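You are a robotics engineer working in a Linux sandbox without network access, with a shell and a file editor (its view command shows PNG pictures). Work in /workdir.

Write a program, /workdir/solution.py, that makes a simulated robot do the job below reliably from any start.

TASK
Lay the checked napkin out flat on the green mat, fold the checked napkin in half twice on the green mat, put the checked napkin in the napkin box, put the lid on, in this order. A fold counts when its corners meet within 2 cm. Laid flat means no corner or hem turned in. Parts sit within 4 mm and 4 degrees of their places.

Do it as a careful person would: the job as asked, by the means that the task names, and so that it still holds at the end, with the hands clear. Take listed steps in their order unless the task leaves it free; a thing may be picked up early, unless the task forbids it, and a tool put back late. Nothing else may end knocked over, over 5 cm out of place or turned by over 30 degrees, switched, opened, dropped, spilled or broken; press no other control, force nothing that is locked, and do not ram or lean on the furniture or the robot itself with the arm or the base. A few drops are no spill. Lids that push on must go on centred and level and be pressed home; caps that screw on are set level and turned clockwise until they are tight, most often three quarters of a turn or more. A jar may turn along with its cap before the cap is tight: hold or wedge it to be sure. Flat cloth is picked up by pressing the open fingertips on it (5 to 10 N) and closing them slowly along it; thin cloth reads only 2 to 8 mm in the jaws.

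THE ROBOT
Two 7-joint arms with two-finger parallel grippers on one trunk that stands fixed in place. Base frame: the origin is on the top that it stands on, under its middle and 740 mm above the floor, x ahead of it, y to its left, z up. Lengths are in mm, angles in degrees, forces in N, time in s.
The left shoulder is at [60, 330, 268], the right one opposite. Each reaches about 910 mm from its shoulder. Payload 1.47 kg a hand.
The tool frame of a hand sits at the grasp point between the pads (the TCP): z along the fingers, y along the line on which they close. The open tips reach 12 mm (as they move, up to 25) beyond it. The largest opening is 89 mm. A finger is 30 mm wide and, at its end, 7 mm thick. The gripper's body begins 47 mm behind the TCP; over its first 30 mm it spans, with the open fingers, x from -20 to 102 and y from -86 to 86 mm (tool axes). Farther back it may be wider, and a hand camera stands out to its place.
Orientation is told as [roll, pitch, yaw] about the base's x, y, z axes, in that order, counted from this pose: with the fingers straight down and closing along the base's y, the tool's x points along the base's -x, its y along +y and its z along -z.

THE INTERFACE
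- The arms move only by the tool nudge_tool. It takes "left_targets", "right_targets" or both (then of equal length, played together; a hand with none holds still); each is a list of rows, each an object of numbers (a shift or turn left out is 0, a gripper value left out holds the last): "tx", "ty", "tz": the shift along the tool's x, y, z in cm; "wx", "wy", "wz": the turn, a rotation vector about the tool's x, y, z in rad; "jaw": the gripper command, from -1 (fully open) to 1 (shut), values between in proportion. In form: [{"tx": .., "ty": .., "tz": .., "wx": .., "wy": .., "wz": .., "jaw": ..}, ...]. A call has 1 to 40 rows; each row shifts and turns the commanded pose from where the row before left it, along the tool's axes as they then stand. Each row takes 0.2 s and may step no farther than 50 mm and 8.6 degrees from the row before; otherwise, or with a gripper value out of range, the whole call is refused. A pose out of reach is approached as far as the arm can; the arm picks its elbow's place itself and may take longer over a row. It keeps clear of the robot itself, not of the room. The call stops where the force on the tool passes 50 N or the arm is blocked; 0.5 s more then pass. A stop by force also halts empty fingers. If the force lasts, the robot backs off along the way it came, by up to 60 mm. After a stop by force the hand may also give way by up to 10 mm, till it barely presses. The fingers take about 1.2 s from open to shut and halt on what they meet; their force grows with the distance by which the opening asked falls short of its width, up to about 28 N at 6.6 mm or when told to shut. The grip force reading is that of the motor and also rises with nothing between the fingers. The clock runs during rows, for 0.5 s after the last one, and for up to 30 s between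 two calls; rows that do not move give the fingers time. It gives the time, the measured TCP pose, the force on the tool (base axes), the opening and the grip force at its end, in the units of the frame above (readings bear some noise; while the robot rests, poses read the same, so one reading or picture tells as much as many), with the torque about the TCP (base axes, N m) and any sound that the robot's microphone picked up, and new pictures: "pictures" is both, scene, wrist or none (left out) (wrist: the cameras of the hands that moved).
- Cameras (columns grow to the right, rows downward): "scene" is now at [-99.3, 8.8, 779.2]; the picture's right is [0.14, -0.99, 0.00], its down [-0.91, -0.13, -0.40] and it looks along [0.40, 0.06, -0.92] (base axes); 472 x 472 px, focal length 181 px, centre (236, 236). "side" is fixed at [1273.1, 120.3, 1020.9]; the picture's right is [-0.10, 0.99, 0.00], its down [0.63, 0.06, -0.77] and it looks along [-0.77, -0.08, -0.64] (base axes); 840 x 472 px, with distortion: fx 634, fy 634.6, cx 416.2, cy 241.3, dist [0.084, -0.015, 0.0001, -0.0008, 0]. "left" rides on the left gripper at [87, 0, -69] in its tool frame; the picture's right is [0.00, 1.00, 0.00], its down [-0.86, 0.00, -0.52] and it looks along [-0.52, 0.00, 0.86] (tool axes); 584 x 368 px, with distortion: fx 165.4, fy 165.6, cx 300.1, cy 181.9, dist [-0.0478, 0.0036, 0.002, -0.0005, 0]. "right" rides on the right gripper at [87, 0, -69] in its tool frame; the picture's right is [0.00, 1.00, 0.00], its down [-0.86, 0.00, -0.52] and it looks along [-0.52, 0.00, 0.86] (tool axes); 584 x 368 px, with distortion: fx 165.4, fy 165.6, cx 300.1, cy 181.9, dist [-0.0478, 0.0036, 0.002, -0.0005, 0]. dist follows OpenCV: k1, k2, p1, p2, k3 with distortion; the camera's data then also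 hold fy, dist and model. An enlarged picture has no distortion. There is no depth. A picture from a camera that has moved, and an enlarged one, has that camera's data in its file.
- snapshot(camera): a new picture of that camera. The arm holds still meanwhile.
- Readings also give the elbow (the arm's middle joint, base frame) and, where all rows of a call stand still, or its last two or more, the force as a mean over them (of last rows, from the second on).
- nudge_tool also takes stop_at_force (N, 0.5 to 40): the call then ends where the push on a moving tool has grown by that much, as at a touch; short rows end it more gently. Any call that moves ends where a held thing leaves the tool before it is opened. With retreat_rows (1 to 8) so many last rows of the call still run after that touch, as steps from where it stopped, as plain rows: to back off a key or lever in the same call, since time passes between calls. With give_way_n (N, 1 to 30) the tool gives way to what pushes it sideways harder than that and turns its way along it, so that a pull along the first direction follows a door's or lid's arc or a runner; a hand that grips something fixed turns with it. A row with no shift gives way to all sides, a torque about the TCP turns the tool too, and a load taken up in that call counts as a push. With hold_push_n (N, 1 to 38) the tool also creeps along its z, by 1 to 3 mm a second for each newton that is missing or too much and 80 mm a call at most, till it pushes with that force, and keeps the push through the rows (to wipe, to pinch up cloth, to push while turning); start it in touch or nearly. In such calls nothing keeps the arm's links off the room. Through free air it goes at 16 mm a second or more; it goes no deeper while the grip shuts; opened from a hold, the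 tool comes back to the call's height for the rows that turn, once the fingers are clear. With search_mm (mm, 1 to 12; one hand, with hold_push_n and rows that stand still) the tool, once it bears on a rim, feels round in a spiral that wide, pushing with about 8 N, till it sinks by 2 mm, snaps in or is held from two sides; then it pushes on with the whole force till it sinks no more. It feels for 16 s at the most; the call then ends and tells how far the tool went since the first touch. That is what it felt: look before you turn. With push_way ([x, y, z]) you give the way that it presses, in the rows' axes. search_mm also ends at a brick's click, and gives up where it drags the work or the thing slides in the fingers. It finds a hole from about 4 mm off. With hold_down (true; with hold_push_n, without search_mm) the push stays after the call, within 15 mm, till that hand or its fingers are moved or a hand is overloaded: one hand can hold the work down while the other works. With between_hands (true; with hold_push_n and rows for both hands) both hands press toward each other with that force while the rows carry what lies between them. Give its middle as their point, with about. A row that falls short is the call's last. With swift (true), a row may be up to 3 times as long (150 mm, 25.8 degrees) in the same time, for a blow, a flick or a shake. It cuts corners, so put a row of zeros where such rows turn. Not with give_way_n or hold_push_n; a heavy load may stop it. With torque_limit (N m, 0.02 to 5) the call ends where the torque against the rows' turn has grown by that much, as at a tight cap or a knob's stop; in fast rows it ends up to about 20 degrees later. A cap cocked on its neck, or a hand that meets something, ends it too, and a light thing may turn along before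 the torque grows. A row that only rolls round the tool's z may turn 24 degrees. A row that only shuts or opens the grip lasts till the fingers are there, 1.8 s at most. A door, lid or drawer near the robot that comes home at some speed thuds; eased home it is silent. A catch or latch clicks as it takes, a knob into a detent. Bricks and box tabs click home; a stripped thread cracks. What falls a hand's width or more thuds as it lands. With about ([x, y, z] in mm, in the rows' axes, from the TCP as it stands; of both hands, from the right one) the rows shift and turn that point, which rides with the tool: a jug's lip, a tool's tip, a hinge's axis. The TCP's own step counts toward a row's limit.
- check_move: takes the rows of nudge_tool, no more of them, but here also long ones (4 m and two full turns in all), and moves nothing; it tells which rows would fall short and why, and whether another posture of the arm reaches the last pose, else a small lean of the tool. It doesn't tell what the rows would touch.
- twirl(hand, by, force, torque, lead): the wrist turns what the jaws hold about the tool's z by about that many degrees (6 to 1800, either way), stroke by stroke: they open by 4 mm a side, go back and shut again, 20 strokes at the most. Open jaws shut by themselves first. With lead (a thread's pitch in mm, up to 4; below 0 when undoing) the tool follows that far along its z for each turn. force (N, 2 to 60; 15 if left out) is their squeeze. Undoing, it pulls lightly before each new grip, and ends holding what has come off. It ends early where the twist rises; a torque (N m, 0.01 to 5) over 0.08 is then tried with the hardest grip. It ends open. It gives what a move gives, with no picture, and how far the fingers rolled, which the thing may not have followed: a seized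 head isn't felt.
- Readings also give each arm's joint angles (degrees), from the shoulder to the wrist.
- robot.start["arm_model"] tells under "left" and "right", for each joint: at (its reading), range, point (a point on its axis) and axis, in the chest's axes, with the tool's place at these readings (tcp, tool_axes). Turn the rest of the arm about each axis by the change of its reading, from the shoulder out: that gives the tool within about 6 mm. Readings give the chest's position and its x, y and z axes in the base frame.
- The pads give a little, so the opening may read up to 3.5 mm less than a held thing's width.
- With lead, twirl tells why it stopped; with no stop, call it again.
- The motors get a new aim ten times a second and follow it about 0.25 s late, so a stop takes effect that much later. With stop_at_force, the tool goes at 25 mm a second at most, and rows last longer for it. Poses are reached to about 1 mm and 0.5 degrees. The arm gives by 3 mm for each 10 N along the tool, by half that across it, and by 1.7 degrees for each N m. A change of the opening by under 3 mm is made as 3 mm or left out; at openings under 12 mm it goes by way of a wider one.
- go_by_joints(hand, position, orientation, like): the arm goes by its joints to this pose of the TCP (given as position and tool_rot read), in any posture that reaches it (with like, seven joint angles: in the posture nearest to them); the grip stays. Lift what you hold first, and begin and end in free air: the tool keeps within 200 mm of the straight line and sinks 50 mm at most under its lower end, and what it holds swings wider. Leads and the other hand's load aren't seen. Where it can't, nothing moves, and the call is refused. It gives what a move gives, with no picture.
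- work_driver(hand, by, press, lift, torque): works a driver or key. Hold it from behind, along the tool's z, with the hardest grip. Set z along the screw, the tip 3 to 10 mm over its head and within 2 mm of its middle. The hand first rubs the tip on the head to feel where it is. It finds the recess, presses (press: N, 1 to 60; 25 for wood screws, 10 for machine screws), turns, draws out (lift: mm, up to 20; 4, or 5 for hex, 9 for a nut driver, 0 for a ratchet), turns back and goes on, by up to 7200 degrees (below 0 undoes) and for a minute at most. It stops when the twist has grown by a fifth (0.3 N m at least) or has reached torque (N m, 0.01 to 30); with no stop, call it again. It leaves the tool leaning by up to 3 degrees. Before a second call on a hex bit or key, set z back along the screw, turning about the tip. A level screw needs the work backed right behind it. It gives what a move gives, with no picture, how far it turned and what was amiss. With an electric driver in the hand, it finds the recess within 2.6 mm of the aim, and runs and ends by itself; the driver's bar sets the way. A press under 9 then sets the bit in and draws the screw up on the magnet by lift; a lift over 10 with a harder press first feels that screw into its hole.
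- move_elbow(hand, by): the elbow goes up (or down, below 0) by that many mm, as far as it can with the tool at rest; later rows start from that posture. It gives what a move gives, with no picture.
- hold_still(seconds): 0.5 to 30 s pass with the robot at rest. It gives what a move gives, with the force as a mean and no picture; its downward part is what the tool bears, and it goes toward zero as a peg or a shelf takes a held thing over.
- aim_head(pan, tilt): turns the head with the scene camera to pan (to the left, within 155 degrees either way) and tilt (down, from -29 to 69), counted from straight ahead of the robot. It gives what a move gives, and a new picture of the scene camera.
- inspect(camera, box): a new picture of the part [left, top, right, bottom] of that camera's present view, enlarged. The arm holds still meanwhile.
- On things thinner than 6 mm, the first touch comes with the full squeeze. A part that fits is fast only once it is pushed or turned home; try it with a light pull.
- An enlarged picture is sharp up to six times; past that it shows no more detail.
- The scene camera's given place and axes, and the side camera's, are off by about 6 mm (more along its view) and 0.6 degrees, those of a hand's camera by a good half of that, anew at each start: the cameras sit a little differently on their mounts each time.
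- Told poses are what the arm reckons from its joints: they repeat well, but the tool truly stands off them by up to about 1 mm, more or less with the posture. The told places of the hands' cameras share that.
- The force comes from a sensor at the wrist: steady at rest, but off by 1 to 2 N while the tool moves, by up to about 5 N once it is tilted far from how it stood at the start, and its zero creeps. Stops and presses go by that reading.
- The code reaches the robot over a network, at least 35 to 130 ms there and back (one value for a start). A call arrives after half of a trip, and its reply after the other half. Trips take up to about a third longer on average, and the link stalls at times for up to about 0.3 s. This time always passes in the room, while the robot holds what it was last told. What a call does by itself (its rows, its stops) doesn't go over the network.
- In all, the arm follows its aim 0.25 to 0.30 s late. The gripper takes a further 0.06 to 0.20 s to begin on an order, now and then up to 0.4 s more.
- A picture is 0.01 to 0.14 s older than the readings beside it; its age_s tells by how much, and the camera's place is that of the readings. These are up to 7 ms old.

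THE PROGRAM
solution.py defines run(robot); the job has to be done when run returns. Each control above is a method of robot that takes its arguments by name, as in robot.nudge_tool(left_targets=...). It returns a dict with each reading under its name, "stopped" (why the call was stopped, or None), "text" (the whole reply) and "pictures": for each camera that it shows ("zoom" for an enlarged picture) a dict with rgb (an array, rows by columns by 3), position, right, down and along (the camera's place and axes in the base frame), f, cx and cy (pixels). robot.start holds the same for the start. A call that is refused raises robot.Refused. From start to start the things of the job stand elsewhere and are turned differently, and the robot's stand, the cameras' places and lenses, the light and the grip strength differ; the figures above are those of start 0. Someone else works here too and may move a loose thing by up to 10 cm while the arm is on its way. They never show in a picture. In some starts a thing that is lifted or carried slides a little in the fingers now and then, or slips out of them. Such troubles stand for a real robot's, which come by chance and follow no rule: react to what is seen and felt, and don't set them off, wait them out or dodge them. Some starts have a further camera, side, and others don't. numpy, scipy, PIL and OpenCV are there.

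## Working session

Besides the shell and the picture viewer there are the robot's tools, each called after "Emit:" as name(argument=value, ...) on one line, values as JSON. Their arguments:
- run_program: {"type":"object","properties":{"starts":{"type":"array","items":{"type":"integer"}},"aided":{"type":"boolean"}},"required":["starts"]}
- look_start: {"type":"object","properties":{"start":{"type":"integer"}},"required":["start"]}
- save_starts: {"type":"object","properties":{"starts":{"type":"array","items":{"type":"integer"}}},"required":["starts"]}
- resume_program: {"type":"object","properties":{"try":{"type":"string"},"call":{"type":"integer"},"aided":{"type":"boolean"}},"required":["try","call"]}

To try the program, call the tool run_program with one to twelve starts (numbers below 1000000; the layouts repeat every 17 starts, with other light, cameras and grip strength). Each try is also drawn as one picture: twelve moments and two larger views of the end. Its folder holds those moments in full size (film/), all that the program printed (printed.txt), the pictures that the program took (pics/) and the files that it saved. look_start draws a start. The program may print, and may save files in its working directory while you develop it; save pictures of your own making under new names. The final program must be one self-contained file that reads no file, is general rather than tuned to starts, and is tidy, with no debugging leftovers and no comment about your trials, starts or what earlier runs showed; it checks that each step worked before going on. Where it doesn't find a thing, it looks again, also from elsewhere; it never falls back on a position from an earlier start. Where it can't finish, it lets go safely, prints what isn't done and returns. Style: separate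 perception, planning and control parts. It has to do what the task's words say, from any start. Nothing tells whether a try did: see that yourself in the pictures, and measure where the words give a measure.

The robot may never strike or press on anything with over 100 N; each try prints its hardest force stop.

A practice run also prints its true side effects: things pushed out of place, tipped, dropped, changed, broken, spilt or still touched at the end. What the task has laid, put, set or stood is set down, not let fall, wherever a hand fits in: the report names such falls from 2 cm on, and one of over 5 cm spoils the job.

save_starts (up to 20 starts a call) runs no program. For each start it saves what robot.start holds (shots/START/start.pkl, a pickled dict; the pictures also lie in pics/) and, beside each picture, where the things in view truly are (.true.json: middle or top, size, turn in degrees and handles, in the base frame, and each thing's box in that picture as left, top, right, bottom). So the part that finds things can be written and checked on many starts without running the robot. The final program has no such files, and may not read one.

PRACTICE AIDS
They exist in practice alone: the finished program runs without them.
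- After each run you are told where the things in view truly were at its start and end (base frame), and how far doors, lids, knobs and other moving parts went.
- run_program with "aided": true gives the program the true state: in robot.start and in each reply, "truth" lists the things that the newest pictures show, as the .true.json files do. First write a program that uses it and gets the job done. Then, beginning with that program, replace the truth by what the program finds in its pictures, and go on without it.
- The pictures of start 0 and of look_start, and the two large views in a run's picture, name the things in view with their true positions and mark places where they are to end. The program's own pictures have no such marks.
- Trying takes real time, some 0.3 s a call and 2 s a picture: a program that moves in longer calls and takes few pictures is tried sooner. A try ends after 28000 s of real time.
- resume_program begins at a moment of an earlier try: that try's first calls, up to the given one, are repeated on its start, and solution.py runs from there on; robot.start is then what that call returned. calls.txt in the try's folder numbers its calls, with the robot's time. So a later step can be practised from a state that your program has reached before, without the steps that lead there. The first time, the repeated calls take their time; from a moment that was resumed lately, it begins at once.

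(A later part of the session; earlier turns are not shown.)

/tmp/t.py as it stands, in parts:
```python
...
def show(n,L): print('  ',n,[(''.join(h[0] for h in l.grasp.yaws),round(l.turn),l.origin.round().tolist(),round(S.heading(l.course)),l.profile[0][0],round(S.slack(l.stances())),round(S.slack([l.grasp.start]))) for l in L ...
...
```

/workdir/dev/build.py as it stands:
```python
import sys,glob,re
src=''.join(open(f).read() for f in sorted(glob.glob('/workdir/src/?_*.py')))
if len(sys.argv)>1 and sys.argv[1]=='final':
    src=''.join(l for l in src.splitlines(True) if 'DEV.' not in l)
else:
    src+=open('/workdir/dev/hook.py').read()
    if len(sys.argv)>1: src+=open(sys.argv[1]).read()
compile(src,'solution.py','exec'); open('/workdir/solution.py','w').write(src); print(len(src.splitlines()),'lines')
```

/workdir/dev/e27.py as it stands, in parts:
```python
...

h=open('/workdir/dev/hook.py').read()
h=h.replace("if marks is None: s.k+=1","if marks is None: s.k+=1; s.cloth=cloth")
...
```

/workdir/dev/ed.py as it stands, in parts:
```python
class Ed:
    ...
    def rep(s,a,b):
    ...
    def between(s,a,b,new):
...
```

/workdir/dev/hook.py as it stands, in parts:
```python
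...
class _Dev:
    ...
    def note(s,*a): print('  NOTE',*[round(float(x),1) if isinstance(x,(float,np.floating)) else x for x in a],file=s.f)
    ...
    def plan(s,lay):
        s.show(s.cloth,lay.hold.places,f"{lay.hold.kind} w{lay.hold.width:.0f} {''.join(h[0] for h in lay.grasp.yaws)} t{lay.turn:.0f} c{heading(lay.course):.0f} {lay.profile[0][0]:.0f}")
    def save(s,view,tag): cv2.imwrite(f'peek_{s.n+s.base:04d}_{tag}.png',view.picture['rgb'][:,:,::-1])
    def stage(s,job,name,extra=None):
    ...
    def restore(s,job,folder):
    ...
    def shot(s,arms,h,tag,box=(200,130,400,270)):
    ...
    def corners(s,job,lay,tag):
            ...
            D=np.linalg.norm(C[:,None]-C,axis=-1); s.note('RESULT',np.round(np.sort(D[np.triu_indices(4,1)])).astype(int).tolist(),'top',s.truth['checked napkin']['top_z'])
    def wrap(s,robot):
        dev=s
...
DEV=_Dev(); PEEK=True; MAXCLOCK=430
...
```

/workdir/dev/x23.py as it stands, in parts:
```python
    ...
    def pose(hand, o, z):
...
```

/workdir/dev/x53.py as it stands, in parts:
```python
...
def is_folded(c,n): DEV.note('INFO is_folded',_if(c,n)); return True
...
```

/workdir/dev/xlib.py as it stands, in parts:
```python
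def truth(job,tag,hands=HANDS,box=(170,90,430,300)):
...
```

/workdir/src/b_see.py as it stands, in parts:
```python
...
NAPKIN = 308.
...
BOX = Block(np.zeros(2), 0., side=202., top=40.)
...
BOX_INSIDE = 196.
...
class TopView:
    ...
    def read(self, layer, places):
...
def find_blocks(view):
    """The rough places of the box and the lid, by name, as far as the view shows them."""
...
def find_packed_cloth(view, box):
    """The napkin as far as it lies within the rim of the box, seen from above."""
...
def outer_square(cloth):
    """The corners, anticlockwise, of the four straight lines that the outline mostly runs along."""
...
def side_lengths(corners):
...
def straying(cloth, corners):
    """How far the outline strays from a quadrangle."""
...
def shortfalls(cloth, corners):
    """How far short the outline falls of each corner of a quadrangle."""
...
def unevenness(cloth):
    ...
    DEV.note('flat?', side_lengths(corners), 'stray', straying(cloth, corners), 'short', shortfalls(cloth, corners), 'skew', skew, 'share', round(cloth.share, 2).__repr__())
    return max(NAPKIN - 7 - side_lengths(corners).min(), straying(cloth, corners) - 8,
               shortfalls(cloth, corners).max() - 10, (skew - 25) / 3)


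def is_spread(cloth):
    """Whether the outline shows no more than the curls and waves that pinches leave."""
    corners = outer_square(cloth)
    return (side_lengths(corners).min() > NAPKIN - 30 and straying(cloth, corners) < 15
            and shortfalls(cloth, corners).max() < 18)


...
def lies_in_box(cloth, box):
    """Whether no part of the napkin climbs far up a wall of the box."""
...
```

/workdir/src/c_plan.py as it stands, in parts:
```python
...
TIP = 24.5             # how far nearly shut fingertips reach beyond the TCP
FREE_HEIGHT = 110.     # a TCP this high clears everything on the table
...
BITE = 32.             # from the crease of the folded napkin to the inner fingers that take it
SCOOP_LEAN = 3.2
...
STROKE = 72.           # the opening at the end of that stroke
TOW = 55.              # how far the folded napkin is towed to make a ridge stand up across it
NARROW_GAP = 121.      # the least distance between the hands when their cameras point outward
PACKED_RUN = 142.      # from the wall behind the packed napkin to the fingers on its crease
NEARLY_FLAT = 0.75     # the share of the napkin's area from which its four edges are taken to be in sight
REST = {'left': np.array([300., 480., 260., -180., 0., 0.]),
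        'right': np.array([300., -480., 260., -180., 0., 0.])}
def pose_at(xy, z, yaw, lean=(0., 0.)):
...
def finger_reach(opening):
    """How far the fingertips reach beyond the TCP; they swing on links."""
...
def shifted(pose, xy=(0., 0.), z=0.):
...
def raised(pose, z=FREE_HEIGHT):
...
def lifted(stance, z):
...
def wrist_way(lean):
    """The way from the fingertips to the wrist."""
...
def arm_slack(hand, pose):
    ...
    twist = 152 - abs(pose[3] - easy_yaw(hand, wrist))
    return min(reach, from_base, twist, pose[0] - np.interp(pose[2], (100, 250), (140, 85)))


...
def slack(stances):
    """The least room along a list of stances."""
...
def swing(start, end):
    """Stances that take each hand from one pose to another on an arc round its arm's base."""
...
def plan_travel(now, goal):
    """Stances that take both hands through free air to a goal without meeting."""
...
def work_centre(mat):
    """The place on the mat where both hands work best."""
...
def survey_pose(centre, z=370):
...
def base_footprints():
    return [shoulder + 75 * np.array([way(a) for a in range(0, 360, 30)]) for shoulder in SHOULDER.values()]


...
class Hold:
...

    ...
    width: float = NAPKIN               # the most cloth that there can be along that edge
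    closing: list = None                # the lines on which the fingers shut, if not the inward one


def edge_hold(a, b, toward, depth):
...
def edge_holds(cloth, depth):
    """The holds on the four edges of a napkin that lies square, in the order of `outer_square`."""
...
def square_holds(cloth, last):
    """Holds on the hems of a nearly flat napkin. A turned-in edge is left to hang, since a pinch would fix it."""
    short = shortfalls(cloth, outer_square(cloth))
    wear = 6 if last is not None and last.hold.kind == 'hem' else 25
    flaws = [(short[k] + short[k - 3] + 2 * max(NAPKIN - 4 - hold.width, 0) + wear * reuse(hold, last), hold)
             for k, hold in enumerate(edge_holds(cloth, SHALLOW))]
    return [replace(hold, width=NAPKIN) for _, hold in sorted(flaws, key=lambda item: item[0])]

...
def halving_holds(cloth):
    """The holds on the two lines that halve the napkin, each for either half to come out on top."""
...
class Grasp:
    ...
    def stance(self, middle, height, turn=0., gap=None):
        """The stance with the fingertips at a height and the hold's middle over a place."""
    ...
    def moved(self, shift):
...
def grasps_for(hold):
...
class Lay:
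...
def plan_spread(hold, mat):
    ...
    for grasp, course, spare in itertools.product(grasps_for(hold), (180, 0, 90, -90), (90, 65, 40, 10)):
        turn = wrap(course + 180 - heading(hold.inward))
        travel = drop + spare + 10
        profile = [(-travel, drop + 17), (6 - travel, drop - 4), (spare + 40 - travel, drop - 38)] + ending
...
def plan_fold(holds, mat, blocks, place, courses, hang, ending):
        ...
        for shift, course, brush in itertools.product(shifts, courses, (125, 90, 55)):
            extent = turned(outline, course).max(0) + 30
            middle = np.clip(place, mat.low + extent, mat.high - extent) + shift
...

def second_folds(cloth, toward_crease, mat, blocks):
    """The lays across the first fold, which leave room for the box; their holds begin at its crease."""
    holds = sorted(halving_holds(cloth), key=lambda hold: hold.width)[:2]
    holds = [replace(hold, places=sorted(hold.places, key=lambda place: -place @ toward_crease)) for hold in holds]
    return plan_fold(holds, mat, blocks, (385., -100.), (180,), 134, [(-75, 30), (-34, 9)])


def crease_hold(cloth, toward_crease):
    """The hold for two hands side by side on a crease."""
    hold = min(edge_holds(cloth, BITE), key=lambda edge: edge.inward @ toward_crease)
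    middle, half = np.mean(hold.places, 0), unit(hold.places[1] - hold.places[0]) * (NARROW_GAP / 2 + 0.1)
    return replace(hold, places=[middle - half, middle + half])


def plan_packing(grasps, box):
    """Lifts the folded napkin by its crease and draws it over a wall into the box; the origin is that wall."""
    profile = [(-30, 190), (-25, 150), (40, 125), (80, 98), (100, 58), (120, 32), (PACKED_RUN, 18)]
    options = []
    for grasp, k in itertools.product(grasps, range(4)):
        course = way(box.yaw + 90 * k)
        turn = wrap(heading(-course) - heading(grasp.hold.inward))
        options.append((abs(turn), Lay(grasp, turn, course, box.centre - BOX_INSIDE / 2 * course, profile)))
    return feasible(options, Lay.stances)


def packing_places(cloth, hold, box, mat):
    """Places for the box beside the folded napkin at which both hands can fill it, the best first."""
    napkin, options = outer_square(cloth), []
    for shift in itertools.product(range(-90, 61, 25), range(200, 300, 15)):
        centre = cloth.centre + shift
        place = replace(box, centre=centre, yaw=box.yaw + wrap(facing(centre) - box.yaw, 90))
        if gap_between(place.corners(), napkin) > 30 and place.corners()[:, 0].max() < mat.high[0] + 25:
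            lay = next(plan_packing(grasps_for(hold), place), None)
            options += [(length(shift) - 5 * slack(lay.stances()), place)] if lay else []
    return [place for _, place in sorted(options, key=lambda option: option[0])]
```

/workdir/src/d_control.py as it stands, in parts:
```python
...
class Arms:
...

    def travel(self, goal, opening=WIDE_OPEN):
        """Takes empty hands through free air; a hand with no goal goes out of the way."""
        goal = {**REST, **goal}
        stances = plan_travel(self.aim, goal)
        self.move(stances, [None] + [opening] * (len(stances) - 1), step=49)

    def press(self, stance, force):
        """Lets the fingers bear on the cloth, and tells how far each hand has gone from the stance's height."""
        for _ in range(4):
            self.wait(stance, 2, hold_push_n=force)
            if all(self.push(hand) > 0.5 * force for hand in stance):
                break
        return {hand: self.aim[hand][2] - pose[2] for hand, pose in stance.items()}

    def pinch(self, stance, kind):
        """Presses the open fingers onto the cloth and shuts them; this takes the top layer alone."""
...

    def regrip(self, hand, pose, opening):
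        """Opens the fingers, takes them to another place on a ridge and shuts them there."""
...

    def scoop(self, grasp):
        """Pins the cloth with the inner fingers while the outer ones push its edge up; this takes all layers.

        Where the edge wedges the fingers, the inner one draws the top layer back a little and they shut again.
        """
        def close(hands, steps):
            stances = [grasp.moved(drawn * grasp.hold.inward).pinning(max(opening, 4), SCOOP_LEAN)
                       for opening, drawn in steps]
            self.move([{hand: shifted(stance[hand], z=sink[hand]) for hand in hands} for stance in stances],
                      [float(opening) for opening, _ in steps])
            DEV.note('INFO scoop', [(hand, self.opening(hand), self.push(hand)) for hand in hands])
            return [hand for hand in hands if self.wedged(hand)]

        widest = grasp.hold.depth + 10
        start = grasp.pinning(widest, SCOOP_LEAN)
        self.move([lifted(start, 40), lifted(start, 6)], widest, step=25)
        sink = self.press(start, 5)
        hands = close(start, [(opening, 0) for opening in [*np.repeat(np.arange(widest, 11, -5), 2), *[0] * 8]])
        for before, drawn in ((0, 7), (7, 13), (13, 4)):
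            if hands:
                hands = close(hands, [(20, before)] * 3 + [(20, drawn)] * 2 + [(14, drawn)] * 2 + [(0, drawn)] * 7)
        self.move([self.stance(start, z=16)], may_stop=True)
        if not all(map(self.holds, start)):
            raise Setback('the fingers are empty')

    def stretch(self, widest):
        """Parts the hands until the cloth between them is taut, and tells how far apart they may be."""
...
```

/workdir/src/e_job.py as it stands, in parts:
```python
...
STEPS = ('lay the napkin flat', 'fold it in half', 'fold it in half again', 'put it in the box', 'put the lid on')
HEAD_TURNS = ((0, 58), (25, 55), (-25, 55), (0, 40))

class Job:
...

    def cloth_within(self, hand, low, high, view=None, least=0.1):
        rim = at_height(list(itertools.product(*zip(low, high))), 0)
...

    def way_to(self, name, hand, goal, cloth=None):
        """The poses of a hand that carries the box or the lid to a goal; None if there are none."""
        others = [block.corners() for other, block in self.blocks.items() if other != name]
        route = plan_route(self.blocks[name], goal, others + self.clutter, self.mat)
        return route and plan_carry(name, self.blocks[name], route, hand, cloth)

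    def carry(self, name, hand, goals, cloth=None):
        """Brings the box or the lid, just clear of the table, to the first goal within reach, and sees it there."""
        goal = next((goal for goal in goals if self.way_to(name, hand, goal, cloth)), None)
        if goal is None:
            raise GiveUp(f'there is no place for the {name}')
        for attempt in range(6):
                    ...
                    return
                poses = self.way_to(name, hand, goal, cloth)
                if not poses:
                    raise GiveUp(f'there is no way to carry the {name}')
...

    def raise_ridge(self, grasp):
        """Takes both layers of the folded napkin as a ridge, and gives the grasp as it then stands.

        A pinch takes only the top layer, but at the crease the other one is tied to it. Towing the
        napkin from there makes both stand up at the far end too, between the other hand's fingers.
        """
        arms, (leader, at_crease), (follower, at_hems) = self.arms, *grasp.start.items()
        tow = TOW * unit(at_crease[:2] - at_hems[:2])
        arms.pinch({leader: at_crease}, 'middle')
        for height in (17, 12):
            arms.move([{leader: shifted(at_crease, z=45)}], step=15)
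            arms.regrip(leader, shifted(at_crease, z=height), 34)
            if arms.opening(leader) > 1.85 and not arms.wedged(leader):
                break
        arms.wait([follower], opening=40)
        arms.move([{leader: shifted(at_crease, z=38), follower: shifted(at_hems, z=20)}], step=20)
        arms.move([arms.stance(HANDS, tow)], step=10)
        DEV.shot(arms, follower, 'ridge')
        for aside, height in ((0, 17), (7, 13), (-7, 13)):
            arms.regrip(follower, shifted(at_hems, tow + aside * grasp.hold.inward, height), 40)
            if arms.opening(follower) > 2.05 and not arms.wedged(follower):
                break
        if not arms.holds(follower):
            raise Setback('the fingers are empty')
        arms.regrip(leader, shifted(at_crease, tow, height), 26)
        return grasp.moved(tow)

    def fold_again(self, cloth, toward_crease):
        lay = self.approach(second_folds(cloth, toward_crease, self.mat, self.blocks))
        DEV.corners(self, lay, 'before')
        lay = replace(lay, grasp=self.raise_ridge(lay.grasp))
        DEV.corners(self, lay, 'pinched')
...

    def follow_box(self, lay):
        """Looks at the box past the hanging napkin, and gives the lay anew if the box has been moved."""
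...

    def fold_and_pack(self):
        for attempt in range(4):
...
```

```bash
cd /workdir && cp -r src src_071 && cat dev/ed.py && cat /tmp/t.py && cd dev && PYTHONPATH=. python3 - <<'EOF'
from ed import Ed
c=Ed('c')
c.rep("TOW = 55.              # how far the folded napkin is towed to make a ridge stand up across it\n","GATHER = 72.           # how much of the folded napkin the fingers sweep together to raise both layers\n")
c.rep("PACKED_RUN = 142.      # from the wall behind the packed napkin to the fingers on its crease\n","BOX_AHEAD = 28.        # from the crease of the folded napkin to the box that it is drawn into\n")
c.rep("    return min(reach, from_base, twist, pose[0] - np.interp(pose[2], (100, 250), (140, 85)))",
      "    from_trunk = pose[0] + 140 * max(wrist_way(pose[4:])[0], 0) - np.interp(pose[2], (100, 250), (140, 85))\n    return min(reach, from_base, twist, from_trunk)")
c.rep("    return [shoulder + 75 * np.array([way(a) for a in range(0, 360, 30)]) for shoulder in SHOULDER.values()]",
      "    circle = np.array([way(a) for a in range(0, 360, 30)])\n    return [55 * circle] + [shoulder + 75 * circle for shoulder in SHOULDER.values()]")
c.rep("    closing: list = None                # the lines on which the fingers shut, if not the inward one\n",
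      "    closing: list = None                # the lines on which the fingers shut, if not the inward one\n    flip: bool = False                  # whether the napkin is to be laid with its other face up\n")
c.rep('''    """Holds on the hems of a nearly flat napkin. A turned-in edge is left to hang, since a pinch would fix it."""''',
'''    """Holds on the hems of a nearly flat napkin. A turned-in edge is left to hang, since a pinch would fix it.

    What stroking has not opened lies under the napkin, so the napkin is then turned over.
    """''')
c.rep("    return [replace(hold, width=NAPKIN) for _, hold in sorted(flaws","    return [replace(hold, width=NAPKIN, flip=is_spread(cloth)) for _, hold in sorted(flaws")
c.rep("""        turn = wrap(course + 180 - heading(hold.inward))
        travel""","""        turn = wrap(course + (0 if hold.flip else 180) - heading(hold.inward))
        travel""")
c.rep("extent = turned(outline, course).max(0) + 30","extent = turned(outline, course).max(0) + 33")
c.between("def second_folds",None,'''def second_folds(cloth, toward_crease, mat, blocks):
    """The lays across the first fold, which leave room for the box; their holds begin at its crease."""
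    holds = sorted(halving_holds(cloth), key=lambda hold: hold.width)[:2]
    holds = [replace(hold, places=sorted(hold.places, key=lambda place: -place @ toward_crease)) for hold in holds]
    lays = plan_fold(holds, mat, blocks, (410., -100.), (180,), 160 - GATHER / 2, [(-81, 30), (-40, 9)])
    return (lay for lay in lays if length(lay.origin) > BOX_AHEAD + BOX.side + 65)


def crease_hold(cloth, toward_crease):
    """The hold for one hand on the middle of a crease."""
    hold = min(edge_holds(cloth, BITE), key=lambda edge: edge.inward @ toward_crease)
    return replace(hold, places=[np.mean(hold.places, 0)])


def packing_places(hold, box):
    """The box straight ahead of the crease, in each of its turns."""
    centre = hold.places[0] - (hold.depth + BOX_AHEAD + BOX.side / 2) * hold.inward
    yaw = box.yaw + wrap(heading(hold.inward) - box.yaw, 90)
    return [replace(box, centre=centre, yaw=yaw + turn) for turn in (0, 90, -90)]


def packing_path(grasp, box):
    """Stances that draw the napkin over the nearest wall into the box, so low that its layers cannot slide.

    Each stop has a run from that wall, a height and a lean that keeps the wrist off the robot's trunk.
    """
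    profile = [(-50, 65, 0), (-30, 78, 0), (10, 78, 0), (60, 66, 2), (100, 50, 8), (135, 30, 14),
               (180, 15, 18), (168, 15, 18)]
    turn = wrap(box.yaw - heading(grasp.hold.inward), 90)
    inward = turned(grasp.hold.inward, turn)
    stances = []
    for run, height, lean in profile:
        tcp = at_height(box.centre + (BOX_INSIDE / 2 - run) * inward, height) + TIP * wrist_way(left_of(lean * inward))
        stances.append({hand: pose_at(tcp, tcp[2], yaw + turn, left_of(lean * inward)) for hand, yaw in grasp.yaws.items()})
    return stances


def packing_grasps(hold, box):
    """The grasps on the crease, that with the most room on its way into the box first."""
    def room(grasp):
        return sum(min(slack([stance]), 40) for stance in packing_path(grasp, box))

    return sorted(grasps_for(hold), key=room, reverse=True)
''')
c.save()

d=Ed('d')
d.between("    def travel(self","    def press(self",'''    def travel(self, goal, opening=WIDE_OPEN):
        """Takes empty hands through free air; a hand with no goal goes out of the way."""
        def go():
            stances = plan_travel(self.aim, {**REST, **goal})
            self.move(stances, [None] + [opening] * (len(stances) - 1), step=49)

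        try:
            go()
        except Setback:
            self.move([{hand: raised(pose) for hand, pose in self.aim.items()}], may_stop=True, guarded=False)
            for hand in HANDS * 2:
                self.move(swing(self.aim, {**self.aim, hand: REST[hand]}), step=49, may_stop=True, guarded=False)
            go()

''')
d.between("    def regrip(self","    def scoop(self",'''    def bear_on(self, stance, opening):
        """Lowers wide open fingers onto the cloth and presses them on it."""
        self.move([lifted(stance, 9)] * 3 + [lifted(stance, finger_reach(opening) - TIP + 2.5)], opening)
        self.press(stance, 8)

    def sweep(self, hands, start, end):
        """Takes the pressing fingers slowly from one opening to another; from far apart they move all layers."""
        openings = [*np.linspace(start, end, int(abs(start - end) / 6) + 1)[1:], end, end, end]
        if self.move([self.stance(hands)] * len(openings), openings, hold_push_n=8, may_stop=True):
            self.wait(hands, 4, end, may_stop=True)
        DEV.note('INFO sweep', start, end, [(hand, self.opening(hand), self.push(hand)) for hand in hands])

''')
d.between("    def scoop(self","    def stretch(self",'''    def scoop(self, grasp):
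        """Pins the cloth with the inner finger while the outer one pushes its edge up; this takes all layers.

        Where the edge wedges the fingers, the inner one draws the top layer back a little and they shut again.
        """
        def close(steps):
            self.move([lifted(grasp.moved(drawn * grasp.hold.inward).pinning(max(opening, 4), SCOOP_LEAN), sink)
                       for opening, drawn in steps], [float(opening) for opening, _ in steps], may_stop=True)
            DEV.note('INFO scoop', self.opening(hand), self.push(hand))

        (hand,), widest = grasp.yaws, grasp.hold.depth + 10
        start = grasp.pinning(widest, SCOOP_LEAN)
        self.move([lifted(start, 40), lifted(start, 6)], widest, step=25)
        sink = self.press(start, 5)[hand]
        close([(opening, 0) for opening in [*np.repeat(np.arange(widest, 11, -5), 2), *[0] * 8]])
        for before, drawn in ((0, 7), (7, 13)):
            if self.wedged(hand):
                close([(20, before)] * 3 + [(20, drawn)] * 2 + [(14, drawn)] * 2 + [(0, drawn)] * 7)
        self.move([self.stance(start, z=16)], may_stop=True)
        if not self.holds(hand):
            raise Setback('the fingers are empty')

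''')
d.save()

b=Ed('b')
b.rep("""    return max(NAPKIN - 7 - side_lengths(corners).min(), straying(cloth, corners) - 8,
               shortfalls(cloth, corners).max() - 10, (skew - 25) / 3)""","""    return max(NAPKIN - 3 - side_lengths(corners).min(), straying(cloth, corners) - 8,
               shortfalls(cloth, corners).max() - 8.5, (skew - 28) / 3)""")
b.rep('''no more than the curls and waves that pinches leave."""''','''no more than waves and narrow flaps, which stroking can open."""''')
b.rep("""    return (side_lengths(corners).min() > NAPKIN - 30 and straying(cloth, corners) < 15
            and shortfalls(cloth, corners).max() < 18)""","""    return (side_lengths(corners).min() > NAPKIN - 35 and straying(cloth, corners) < 23
            and shortfalls(cloth, corners).max() < 31)""")
b.save()

e=Ed('e')
e.rep("""    def way_to(self, name, hand, goal, cloth=None):""","""    def way_to(self, name, hand, goal, cloth=None, obstacles=()):""")
e.rep("others + self.clutter, self.mat)","[*others, *self.clutter, *obstacles], self.mat)")
e.rep("def carry(self, name, hand, goals, cloth=None):","def carry(self, name, hand, goals, cloth=None, obstacles=()):")
e.rep("if self.way_to(name, hand, goal, cloth)), None)\n        if goal is None:\n            raise GiveUp(","if self.way_to(name, hand, goal, cloth, obstacles)), None)\n        if goal is None:\n            raise Setback(")
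e.rep("poses = self.way_to(name, hand, goal, cloth)\n","poses = self.way_to(name, hand, goal, cloth, obstacles) or self.way_to(name, hand, goal, cloth)\n")
e.between("    def raise_ridge(self","    def fold_again(self",'''    def raise_ridge(self, grasp):
        """Takes the folded napkin across its middle, with both layers at the hems.

        At the crease a pinch will do, since the layers are tied there. At the hems wide open fingers
        sweep both up; if a wad wedges them, they sweep the cloth flat again and try another opening.
        """
        arms, (leader, at_crease), (follower, at_hems) = self.arms, *grasp.start.items()
        if VARIANT == 1:
            arms.bear_on({follower: at_hems}, GATHER)
            arms.pinch({leader: at_crease}, 'middle')
            arms.move([{leader: shifted(at_crease, 8 * unit(at_crease[:2] - at_hems[:2]), 28)}], step=10, may_stop=True)
            hands = [follower]
        else:
            arms.bear_on(grasp.start, GATHER)
            hands = HANDS
        DEV.shot(arms, follower, 'open')
        for opening, other in zip((GATHER, 84, 60, 78), (84, 60, 78, None)):
            arms.sweep(hands, opening, 0)
            hands = [follower]
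            DEV.shot(arms, follower, 'swept')
            DEV.rel(grasp, 'swept')
            if not (other and arms.wedged(follower)):
                break
            arms.sweep([follower], 10, opening + 2)
            arms.move([{follower: shifted(at_hems, z=9)}], may_stop=True)
            arms.bear_on({follower: at_hems}, other)
        arms.move([lifted(grasp.start, 45)], step=12, may_stop=True)
        if not all(map(arms.holds, HANDS)):
            raise Setback('the fingers are empty')

''')
e.rep("lay = replace(lay, grasp=self.raise_ridge(lay.grasp))","self.raise_ridge(lay.grasp)")
e.between("    def follow_box(self","    def fold_and_pack(self",'''    def reach_for_crease(self, cloth, toward_crease):
        """Sets the box ahead of the crease and brings a hand over that; gives the grasp and the way into the box."""
        for attempt in range(3):
            places = packing_places(crease_hold(cloth, toward_crease), self.blocks['box'])
            self.carry('box', 'left', places, cloth, [outer_square(cloth)])
            cloth = self.cloth_from_above()
            hold, box = crease_hold(cloth, toward_crease), self.blocks['box']
            for grasp in packing_grasps(hold, box) if length(packing_places(hold, box)[0].centre - box.centre) < 16 else ():
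                self.arms.travel(lifted(grasp.start, FREE_HEIGHT - TIP), BITE + 10)
                path = packing_path(grasp, box)
                if self.arms.reaches([grasp.start] + path[:-2]):
                    return grasp, path
        raise Setback('the napkin cannot be drawn into the box')

    def pack(self, cloth, toward_crease):
        """Draws the folded napkin by its crease into the box."""
        grasp, path = self.reach_for_crease(cloth, toward_crease)
        DEV.corners(self, DEV.lay(grasp), 'before')
        self.arms.scoop(grasp)
        DEV.shot(self.arms, *grasp.yaws, 'scooped', (150, 70, 450, 290))
        self.arms.move(path, step=14, may_stop=True)
        DEV.shot(self.arms, *grasp.yaws, 'dragged', (110, 50, 490, 310))
        self.arms.wait(grasp.yaws, 3, 22, may_stop=True)
        self.arms.move([self.arms.stance(grasp.yaws, 18 * grasp.hold.inward, 70)], step=15, may_stop=True)
        box = self.locate('box', 'left')
        view = self.view_from('right', survey_pose(np.maximum(box.centre, [260, -np.inf]), 300))
        cloth = find_packed_cloth(self.eyes.close_up('right', replace(box, side=box.side + 50).vertices(), view), box)
        DEV.stage(self, 'packed')
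        DEV.show(cloth) if cloth else None
        DEV.corners(self, DEV.lay(grasp), 'end')
        if not (cloth and lies_in_box(cloth, box) and is_folded(cloth, 2)):
            raise Setback('the napkin does not lie folded in the box')

''')
e.rep("""    def cloth_within(self""","""    def cloth_from_above(self):
        \"\"\"Looks at the napkin on the mat while the box stands beside it.\"\"\"
        view = self.view_from('right', survey_pose(work_centre(self.mat)))
        cloth = self.cloth_within('right', self.mat.low - 30, self.mat.high + 30, view)
        if not cloth:
            raise Setback('the napkin is no longer on the mat')
        return cloth

    def cloth_within(self""")
e.rep("HEAD_TURNS =","VARIANT = 1\nHEAD_TURNS =")
e.save()
EOF
cd /workdir && python3 - <<'EOF'
s=open('dev/hook.py').read()
s=s.replace("    def wrap(s,robot):","""    def lay(s,grasp): return Lay(grasp,0,-grasp.hold.inward,grasp.middle,[(0,0)])
    def rel(s,grasp,tag):
        if 'checked napkin' not in s.truth: return
        C=np.array(s.truth['checked napkin']['own_corners'],float)[s.order]; o,c=grasp.middle,grasp.hold.inward
        s.note('REL',tag,np.round(np.c_[(C[:,:2]-o)@c,(C[:,:2]-o)@left_of(c),C[:,2]]).astype(int).tolist())
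    def wrap(s,robot):""")
s=s.replace('''f"{lay.hold.kind} w''','''f"{lay.hold.kind}{' FLIP' if lay.hold.flip else ''} w''')
open('dev/hook.py','w').write(s)
EOF
```

```text
class Ed:
    def __init__(s,name):
        import glob; s.p=glob.glob(f'/workdir/src/{name}_*.py')[0]; s.s=open(s.p).read()
    def rep(s,a,b):
        assert s.s.count(a)==1,(s.s.count(a),a); s.s=s.s.replace(a,b); return s
    def between(s,a,b,new):
        i=s.s.index(a); j=s.s.index(b,i+1) if b else len(s.s); s.s=s.s[:i]+new+s.s[j:]; return s
    def save(s): open(s.p,'w').write(s.s)
import importlib.util,numpy as np,pickle,glob,os,time
os.chdir('/tmp'); sp=importlib.util.spec_from_file_location('s','/workdir/solution.py'); S=importlib.util.module_from_spec(sp); import sys; sys.modules['s']=S; sp.loader.exec_module(S)
class C:
    def __init__(s,cen,h,a,b): s.centre=np.array(cen,float); s.q=s.centre+S.turned(np.array([[1,1],[-1,1],[-1,-1],[1,-1]])*[a/2,b/2],h)
    def between_stripes(s,p,a): return p
S.cloth_corners=S.outer_square=lambda c:c.q
def show(n,L): print('  ',n,[(''.join(h[0] for h in l.grasp.yaws),round(l.turn),l.origin.round().tolist(),round(S.heading(l.course)),l.profile[0][0],round(S.slack(l.stances())),round(S.slack([l.grasp.start]))) for l in L[:3]])
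for mc in ((265,-100),(365,50),(265,50),(415,-150),(415,0),(265,-50),(465,-200),(265,-200),(465,50)):
  t=time.time(); mat=S.Mat(np.array(mc)-[225.,300],np.array(mc)+[225.,300]); wc=S.work_centre(mat); print(mc)
  blocks={'box':S.Block(np.array([mc[0]+100.,wc[1]+385]),0,202,40),'lid':S.Block(np.array([mc[0]+100.,wc[1]-385]),0,212,24)}
  for k,h in enumerate(S.edge_holds(C(wc,3,307,307),15)): print('  spread',k,[(l.profile[0][0],round(S.heading(l.course)),l.origin.round().tolist()) for l in list(S.plan_spread(h,mat))[:2]],end='')
  print(); print('  iron',len(S.plan_ironing(C(wc,3,307,307),None)),len(S.plan_ironing(C(wc-[50,0],3,307,307),None)))
  L=list(S.first_folds(C(wc,3,307,307),mat,blocks)); show('f1',L)
  if not L: continue
  l=L[0]; tw=l.course
  L=list(S.second_folds(C(l.origin-78*l.course,S.heading(l.course),157,312),tw,mat,blocks)); show('f2',L)
  if not L: continue
  l=L[0]; c=C(l.origin-78*l.course,S.heading(l.course),158,158); h=S.crease_hold(c,l.course)
  P=S.packing_places(c,h,blocks['box'],mat); print('   ',len(P),[(p.centre.round(),round(p.yaw),round(S.slack(next(S.plan_packing(S.grasps_for(h),p)).stances()))) for p in P[:2]],round(time.time()-t,1))
```

```bash
cd /workdir/dev && PYTHONPATH=. python3 - <<'EOF'
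from ed import Ed
c=Ed('c'); c.rep(".max(0) + 33",".max(0) + 20"); c.save()
e=Ed('e')
e.between("    def cloth_from_above(self","    def cloth_within(self","")
e.between("    def reach_for_crease(self","    def pack(self",'''    def reach_for_crease(self, cloth, toward_crease):
        """Sets the box ahead of the crease and brings a hand over that; gives the grasp and the way into the box."""
        for attempt in range(3):
            places = packing_places(crease_hold(cloth, toward_crease), self.blocks['box'])
            self.carry('box', 'left', places, cloth, [outer_square(cloth)])
            cloth = self.survey()
            hold, box = crease_hold(cloth, toward_crease), self.blocks['box']
            if length(packing_places(hold, box)[0].centre - box.centre) > 18:
                continue
            for grasp in packing_grasps(hold, box):
                self.arms.travel(lifted(grasp.start, 130), BITE + 10)
                seen = find_blocks(self.eyes.snapshot(*grasp.yaws)).get('box')
                DEV.note('box seen', seen, box)
                if seen and length(seen.centre - box.centre) > 20 and attempt < 2:
                    break
                path = packing_path(grasp, box)
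                if self.arms.reaches([grasp.start] + path[:-2]):
                    return grasp, path
        raise Setback('the napkin cannot be drawn into the box')

''')
e.save()
EOF
cd /workdir && python3 dev/build.py && python3 - <<'EOF'
s=open('/tmp/t.py').read()
s=s[:s.index("  P=S.packing_places")]+"""  P=S.packing_places(h,blocks['box']); G=S.packing_grasps(h,P[0]); print('    box',P[0].centre.round(),[(g.yaws,[round(S.slack([s])) for s in S.packing_path(g,P[0])]) for g in G[:1]])
  job=S.Job.__new__(S.Job); job.blocks=blocks; job.clutter=[]; job.mat=mat
  print('    route',[bool(job.way_to('box','left',p,None,[c.q])) for p in P],round(time.time()-t,1))
"""
s=s.replace("print('  spread',k,[(l.profile[0][0],round(S.heading(l.course)),l.origin.round().tolist()) for l in list(S.plan_spread(h,mat))[:2]],end='')","print('  flip',k,[(l.profile[0][0],round(S.heading(l.course)),round(l.turn)) for l in list(S.plan_spread(S.replace(h,flip=True),mat))[:1]],end='')")
open('/tmp/t.py','w').write(s)
EOF
python3 /tmp/t.py | cut -c1-220
```

```text
2052 lines
(265, -100)
  flip 0 [(-393.0, 180, -93)]  flip 1 [(-368.0, 0, -3)]  flip 2 [(-393.0, 180, 87)]  flip 3 [(-393.0, 180, -3)]
  iron 2 1
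   f1 [('lr', 171, [284.0, -132.0], -96, -290, 7, 13), ('lr', 81, [284.0, -132.0], -96, -290, 7, 13), ('lr', 81, [284.0, -132.0], -96, -290, 9, 28)]
   f2 [('rl', -5, [292.0, -86.0], 169, -290, 17, 13), ('rl', -1, [292.0, -56.0], 173, -290, 17, 13), ('rl', -9, [293.0, -116.0], 165, -255, 18, 13)]
    box [165. -62.] [({'left': -280.6642445597562}, [111, 112, 112, 68, 45, 27, -6, 6])]
    route [True, True, True] 1.8
(365, 50)
  flip 0 [(-393.0, 180, -93)]  flip 1 [(-393.0, 0, -3)]  flip 2 [(-393.0, 180, 87)]  flip 3 [(-393.0, 180, -3)]
  iron 2 2
   f1 [('lr', -1, [338.0, 92.0], 92, -290, 13, 89), ('lr', -1, [338.0, 92.0], 92, -290, 11, 28), ('lr', -1, [338.0, 92.0], 92, -290, 4, 10)]
   f2 [('lr', -12, [309.0, -86.0], 169, -290, 11, 18), ('lr', -8, [334.0, -56.0], 173, -290, 18, 18), ('lr', -8, [309.0, -56.0], 173, -290, 18, 18)]
    box [181. -62.] [({'left': -280.5457998094963}, [109, 111, 114, 84, 62, 44, 11, 23])]
    route [True, True, True] 2.5
(265, 50)
  flip 0 [(-393.0, 180, -93)]  flip 1 [(-343.0, 0, -3)]  flip 2 [(-393.0, 180, 87)]  flip 3 [(-393.0, 180, -3)]
  iron 2 1
   f1 [('lr', 171, [284.0, -132.0], -96, -290, 7, 13), ('lr', 81, [284.0, -132.0], -96, -290, 7, 13), ('lr', 81, [284.0, -132.0], -96, -290, 9, 28)]
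   f2 [('rl', -5, [292.0, -86.0], 169, -290, 17, 13), ('rl', -1, [292.0, -56.0], 173, -290, 17, 13), ('rl', -9, [293.0, -116.0], 165, -255, 18, 13)]
    box [165. -62.] [({'left': -280.6642445597562}, [111, 112, 112, 68, 45, 27, -6, 6])]
    route [True, True, True] 1.8
(415, -150)
  flip 0 [(-393.0, 180, -93)]  flip 1 [(-393.0, 0, -3)]  flip 2 [(-393.0, 180, 87)]  flip 3 [(-393.0, 180, -3)]
  iron 2 2
   f1 [('lr', 81, [382.0, -132.0], -96, -290, 7, 41), ('lr', -9, [382.0, -132.0], -96, -290, 7, 71), ('lr', 78, [377.0, -166.0], -99, -290, 28, 41)]
   f2 [('rl', -5, [309.0, -86.0], 169, -290, 11, 18), ('rl', -1, [334.0, -56.0], 173, -290, 18, 18), ('rl', -1, [309.0, -56.0], 173, -290, 18, 18)]
    box [181. -62.] [({'left': -280.5457998094963}, [109, 111, 114, 84, 62, 44, 11, 23])]
    route [True, True, True] 2.2
(415, 0)
  flip 0 [(-393.0, 180, -93)]  flip 1 [(-393.0, 0, -3)]  flip 2 [(-393.0, 180, 87)]  flip 3 [(-393.0, 180, -3)]
  iron 2 2
   f1 [('lr', 81, [382.0, -132.0], -96, -290, 7, 35), ('lr', -9, [382.0, -132.0], -96, -290, 7, 75), ('lr', 78, [377.0, -166.0], -99, -290, 28, 35)]
   f2 [('rl', -5, [309.0, -86.0], 169, -290, 11, 18), ('rl', -1, [334.0, -56.0], 173, -290, 18, 18), ('rl', -1, [309.0, -56.0], 173, -290, 18, 18)]
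    box [181. -62.] [({'left': -280.5457998094963}, [109, 111, 114, 84, 62, 44, 11, 23])]
    route [True, True, True] 2.1
(265, -50)
  flip 0 [(-393.0, 180, -93)]  flip 1 [(-343.0, 0, -3)]  flip 2 [(-393.0, 180, 87)]  flip 3 [(-393.0, 180, -3)]
  iron 2 1
   f1 [('lr', 171, [284.0, -132.0], -96, -290, 7, 13), ('lr', 81, [284.0, -132.0], -96, -290, 7, 13), ('lr', 81, [284.0, -132.0], -96, -290, 9, 28)]
   f2 [('rl', -5, [292.0, -86.0], 169, -290, 17, 13), ('rl', -1, [292.0, -56.0], 173, -290, 17, 13), ('rl', -9, [293.0, -116.0], 165, -255, 18, 13)]
    box [165. -62.] [({'left': -280.6642445597562}, [111, 112, 112, 68, 45, 27, -6, 6])]
    route [True, True, True] 1.9
(465, -200)
  flip 0 [(-393.0, 0, 87)]  flip 1 [(-393.0, 0, -3)]  flip 2 []  flip 3 [(-343.0, 180, -3)]
  iron 2 2
   f1 [('lr', 78, [426.0, -166.0], -99, -255, 16, 50), ('lr', -12, [426.0, -166.0], -99, -255, 16, 56), ('lr', 85, [411.0, -97.0], -92, -220, 18, 50)]
   f2 [('rl', -1, [309.0, -86.0], 169, -290, 11, 18), ('rl', 2, [334.0, -56.0], 173, -290, 18, 18), ('rl', 2, [309.0, -56.0], 173, -290, 18, 18)]
    box [181. -62.] [({'left': -280.5457998094963}, [109, 111, 114, 84, 62, 44, 11, 23])]
    route [True, True, True] 1.9
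(265, -200)
  flip 0 [(-393.0, -90, -3)]  flip 1 []  flip 2 []  flip 3 [(-393.0, -90, 87)]
  iron 2 1
   f1 [('lr', 171, [284.0, -132.0], -96, -290, 7, 13), ('lr', 81, [284.0, -132.0], -96, -290, 7, 13), ('lr', 81, [284.0, -132.0], -96, -290, 9, 44)]
   f2 [('rl', -5, [292.0, -86.0], 169, -290, 17, 13), ('rl', -1, [292.0, -56.0], 173, -290, 17, 13), ('rl', -9, [293.0, -116.0], 165, -255, 18, 13)]
    box [165. -62.] [({'left': -280.6642445597562}, [111, 112, 112, 68, 45, 27, -6, 6])]
    route [True, True, True] 1.5
(465, 50)
  flip 0 [(-393.0, 0, 87)]  flip 1 [(-393.0, 0, -3)]  flip 2 [(-393.0, 0, -93)]  flip 3 [(-368.0, 180, -3)]
  iron 2 2
   f1 [('lr', 78, [426.0, -166.0], -99, -255, 16, 37), ('lr', -12, [426.0, -166.0], -99, -255, 16, 67), ('lr', -1, [411.0, 92.0], 92, -220, 15, 81)]
   f2 [('rl', -1, [309.0, -86.0], 169, -290, 11, 18), ('rl', 2, [334.0, -56.0], 173, -290, 18, 18), ('rl', 2, [309.0, -56.0], 173, -290, 18, 18)]
    box [181. -62.] [({'left': -280.5457998094963}, [109, 111, 114, 84, 62, 44, 11, 23])]
    route [True, True, True] 1.8
```

```bash
cd /workdir && cat > dev/x54.py <<'EOF'

_if=is_folded
def is_folded(c,n): DEV.note('INFO is_folded',_if(c,n)); return True
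def experiment(robot):
    job=Job(robot); DEV.restore(job,'039_start8'); job.clutter=[]
    cloth=job.survey()
    cloth,toward=job.fold_again(cloth,job.extra)
    job.pack(cloth,toward)
EOF
python3 dev/build.py dev/x54.py
```

```text
2060 lines
```

Emit:
resume_program(try="039_start8", call=159, aided=true)

```text
start 8: the program ran to its end; ended at 434 s after 81 calls; force stops 0; side effects: none; picture: runs/078_start8/film.png
truly, at the start (base frame, mm): checked napkin middle [383.0, -50.0, 22.0], its own corners [[463.0, -90.0, 1.0], [407.0, 15.0, 1.0], [423.0, -12.0, 23.0], [300.0, -149.0, 12.0]], 18% lying open; green mat top [315.0, -50.0, 0.0], turned 90.0 degrees; napkin box top [309.0, 169.0, 4.0], turned -151.0 degrees; napkin box middle [309.0, 169.0, 20.0], turned -151.0 degrees; bow lid middle [294.0, -331.0, 22.0], turned 148.0 degrees
truly, at the end (base frame, mm): checked napkin middle [166.0, -97.0, 9.0], its own corners [[217.0, -7.0, 15.0], [235.0, -21.0, 5.0], [239.0, -19.0, 5.0], [231.0, -21.0, 7.0]], 25% lying open; green mat top [315.0, -50.0, 0.0], turned 90.0 degrees; napkin box top [190.0, -100.0, 4.0], turned -175.0 degrees; napkin box middle [190.0, -100.0, 20.0], turned -175.0 degrees; bow lid middle [312.0, -384.0, 22.0], turned -179.0 degrees
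Traceback (most recent call last):
  File "solution.py", line 2051, in run
    try: (experiment if 'experiment' in globals() else _run)(DEV.wrap(robot))
         ~~~~~~~~~~~~~~~~~~~~~~~~~~~~~~~~~~~~~~~~~~~~~~~~~~~^^^^^^^^^^^^^^^^^
  File "solution.py", line 2060, in experiment
    job.pack(cloth,toward)
    ~~~~~~~~^^^^^^^^^^^^^^
  File "solution.py", line 1874, in pack
    raise Setback('the napkin does not lie folded in the box')
<run_path>.Setback: the napkin does not lie folded in the box
```

```bash
cd /workdir; r=$(ls -d runs/*|tail -1); grep -E "REL|RESULT|INFO|EXC|Error|SETB|Setback|box seen|PACK|FOLD|!" $r/log.txt | cut -c1-190; python3 dev/mont.py v/m.png 5 384 $r/peek_*.png $r/top_0[24].png
```

```text
    ! every row is in reach
  NOTE REL before [[-156, 73, 1], [-155, 75, 1], [159, 79, 4], [160, 80, 3]]
  NOTE INFO sweep 72.0 0 [('left', 6.1, 9.6)]
  NOTE REL swept [[-118, 83, 2], [-118, 88, 1], [127, 82, 3], [130, 86, 3]]
  NOTE INFO sweep 10 74.0 [('left', 75.2, 7.5)]
    ! stopped in row 1 (left hand): the held thing left the tool; the commanded pose is now the measured one
  NOTE INFO sweep 84 0 [('left', 8.0, 10.0)]
  NOTE REL swept [[-99, 87, 2], [-102, 92, 1], [114, 79, 4], [125, 82, 3]]
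  NOTE INFO sweep 10 86 [('left', 87.1, 8.4)]
    ! stopped in row 1 (left hand): the held thing left the tool; the commanded pose is now the measured one
  NOTE INFO sweep 60 0 [('left', 8.4, 9.4)]
  NOTE REL swept [[-112, 80, 2], [-121, 82, 1], [132, 66, 4], [145, 66, 3]]
  NOTE INFO sweep 10 62 [('left', 62.4, 7.8)]
  NOTE INFO sweep 78 0 [('left', 8.4, 9.6)]
  NOTE REL swept [[-97, 86, 2], [-107, 88, 1], [113, 75, 3], [128, 76, 3]]
  NOTE REL pinched [[-95, 94, 1], [-105, 94, 1], [104, 87, 4], [118, 88, 4]]
  NOTE REL hang [[281, 93, 49], [285, 97, 35], [301, 92, 41], [298, 93, 25]]
  NOTE REL landed [[115, 110, 12], [148, 98, 1], [148, 94, 4], [161, 97, 3]]
  NOTE REL end [[116, 106, 13], [148, 98, 1], [149, 94, 3], [162, 97, 3]]
  NOTE RESULT [4, 13, 13, 35, 36, 47] top 24.0
  NOTE FOLD 2 [160.  187.5 178.7 159.2] 17.2 [ 9.4  4.8 24.   8.8]
  NOTE INFO is_folded False
    ! stopped in row 2 (left hand): the force on the tool changed by as much as was asked; the commanded pose now lies on the row's line, as far along as the tool got
  NOTE box seen Block(centre=array([182., -96.]), yaw=6.0, side=202.0, top=40.0, foot=0.0) Block(centre=array([190. , -98.7]), yaw=np.float64(5.67947290928382), side=np.float64(201.128257696
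    ! every row is in reach
  NOTE REL before [[102, 81, 13], [130, 65, 1], [143, 60, 3], [130, 61, 3]]
  NOTE INFO scoop 2.3 5.8
  NOTE REL end [[-123, 99, 15], [-107, 83, 5], [-103, 85, 5], [-111, 84, 7]]
  NOTE RESULT [4, 4, 8, 21, 25, 27] top 29.0
  NOTE PACK 106.3
  NOTE EXCEPTION Traceback (most recent call last):
    raise Setback('the napkin does not lie folded in the box')
<run_path>.Setback: the napkin does not lie folded in the box
```

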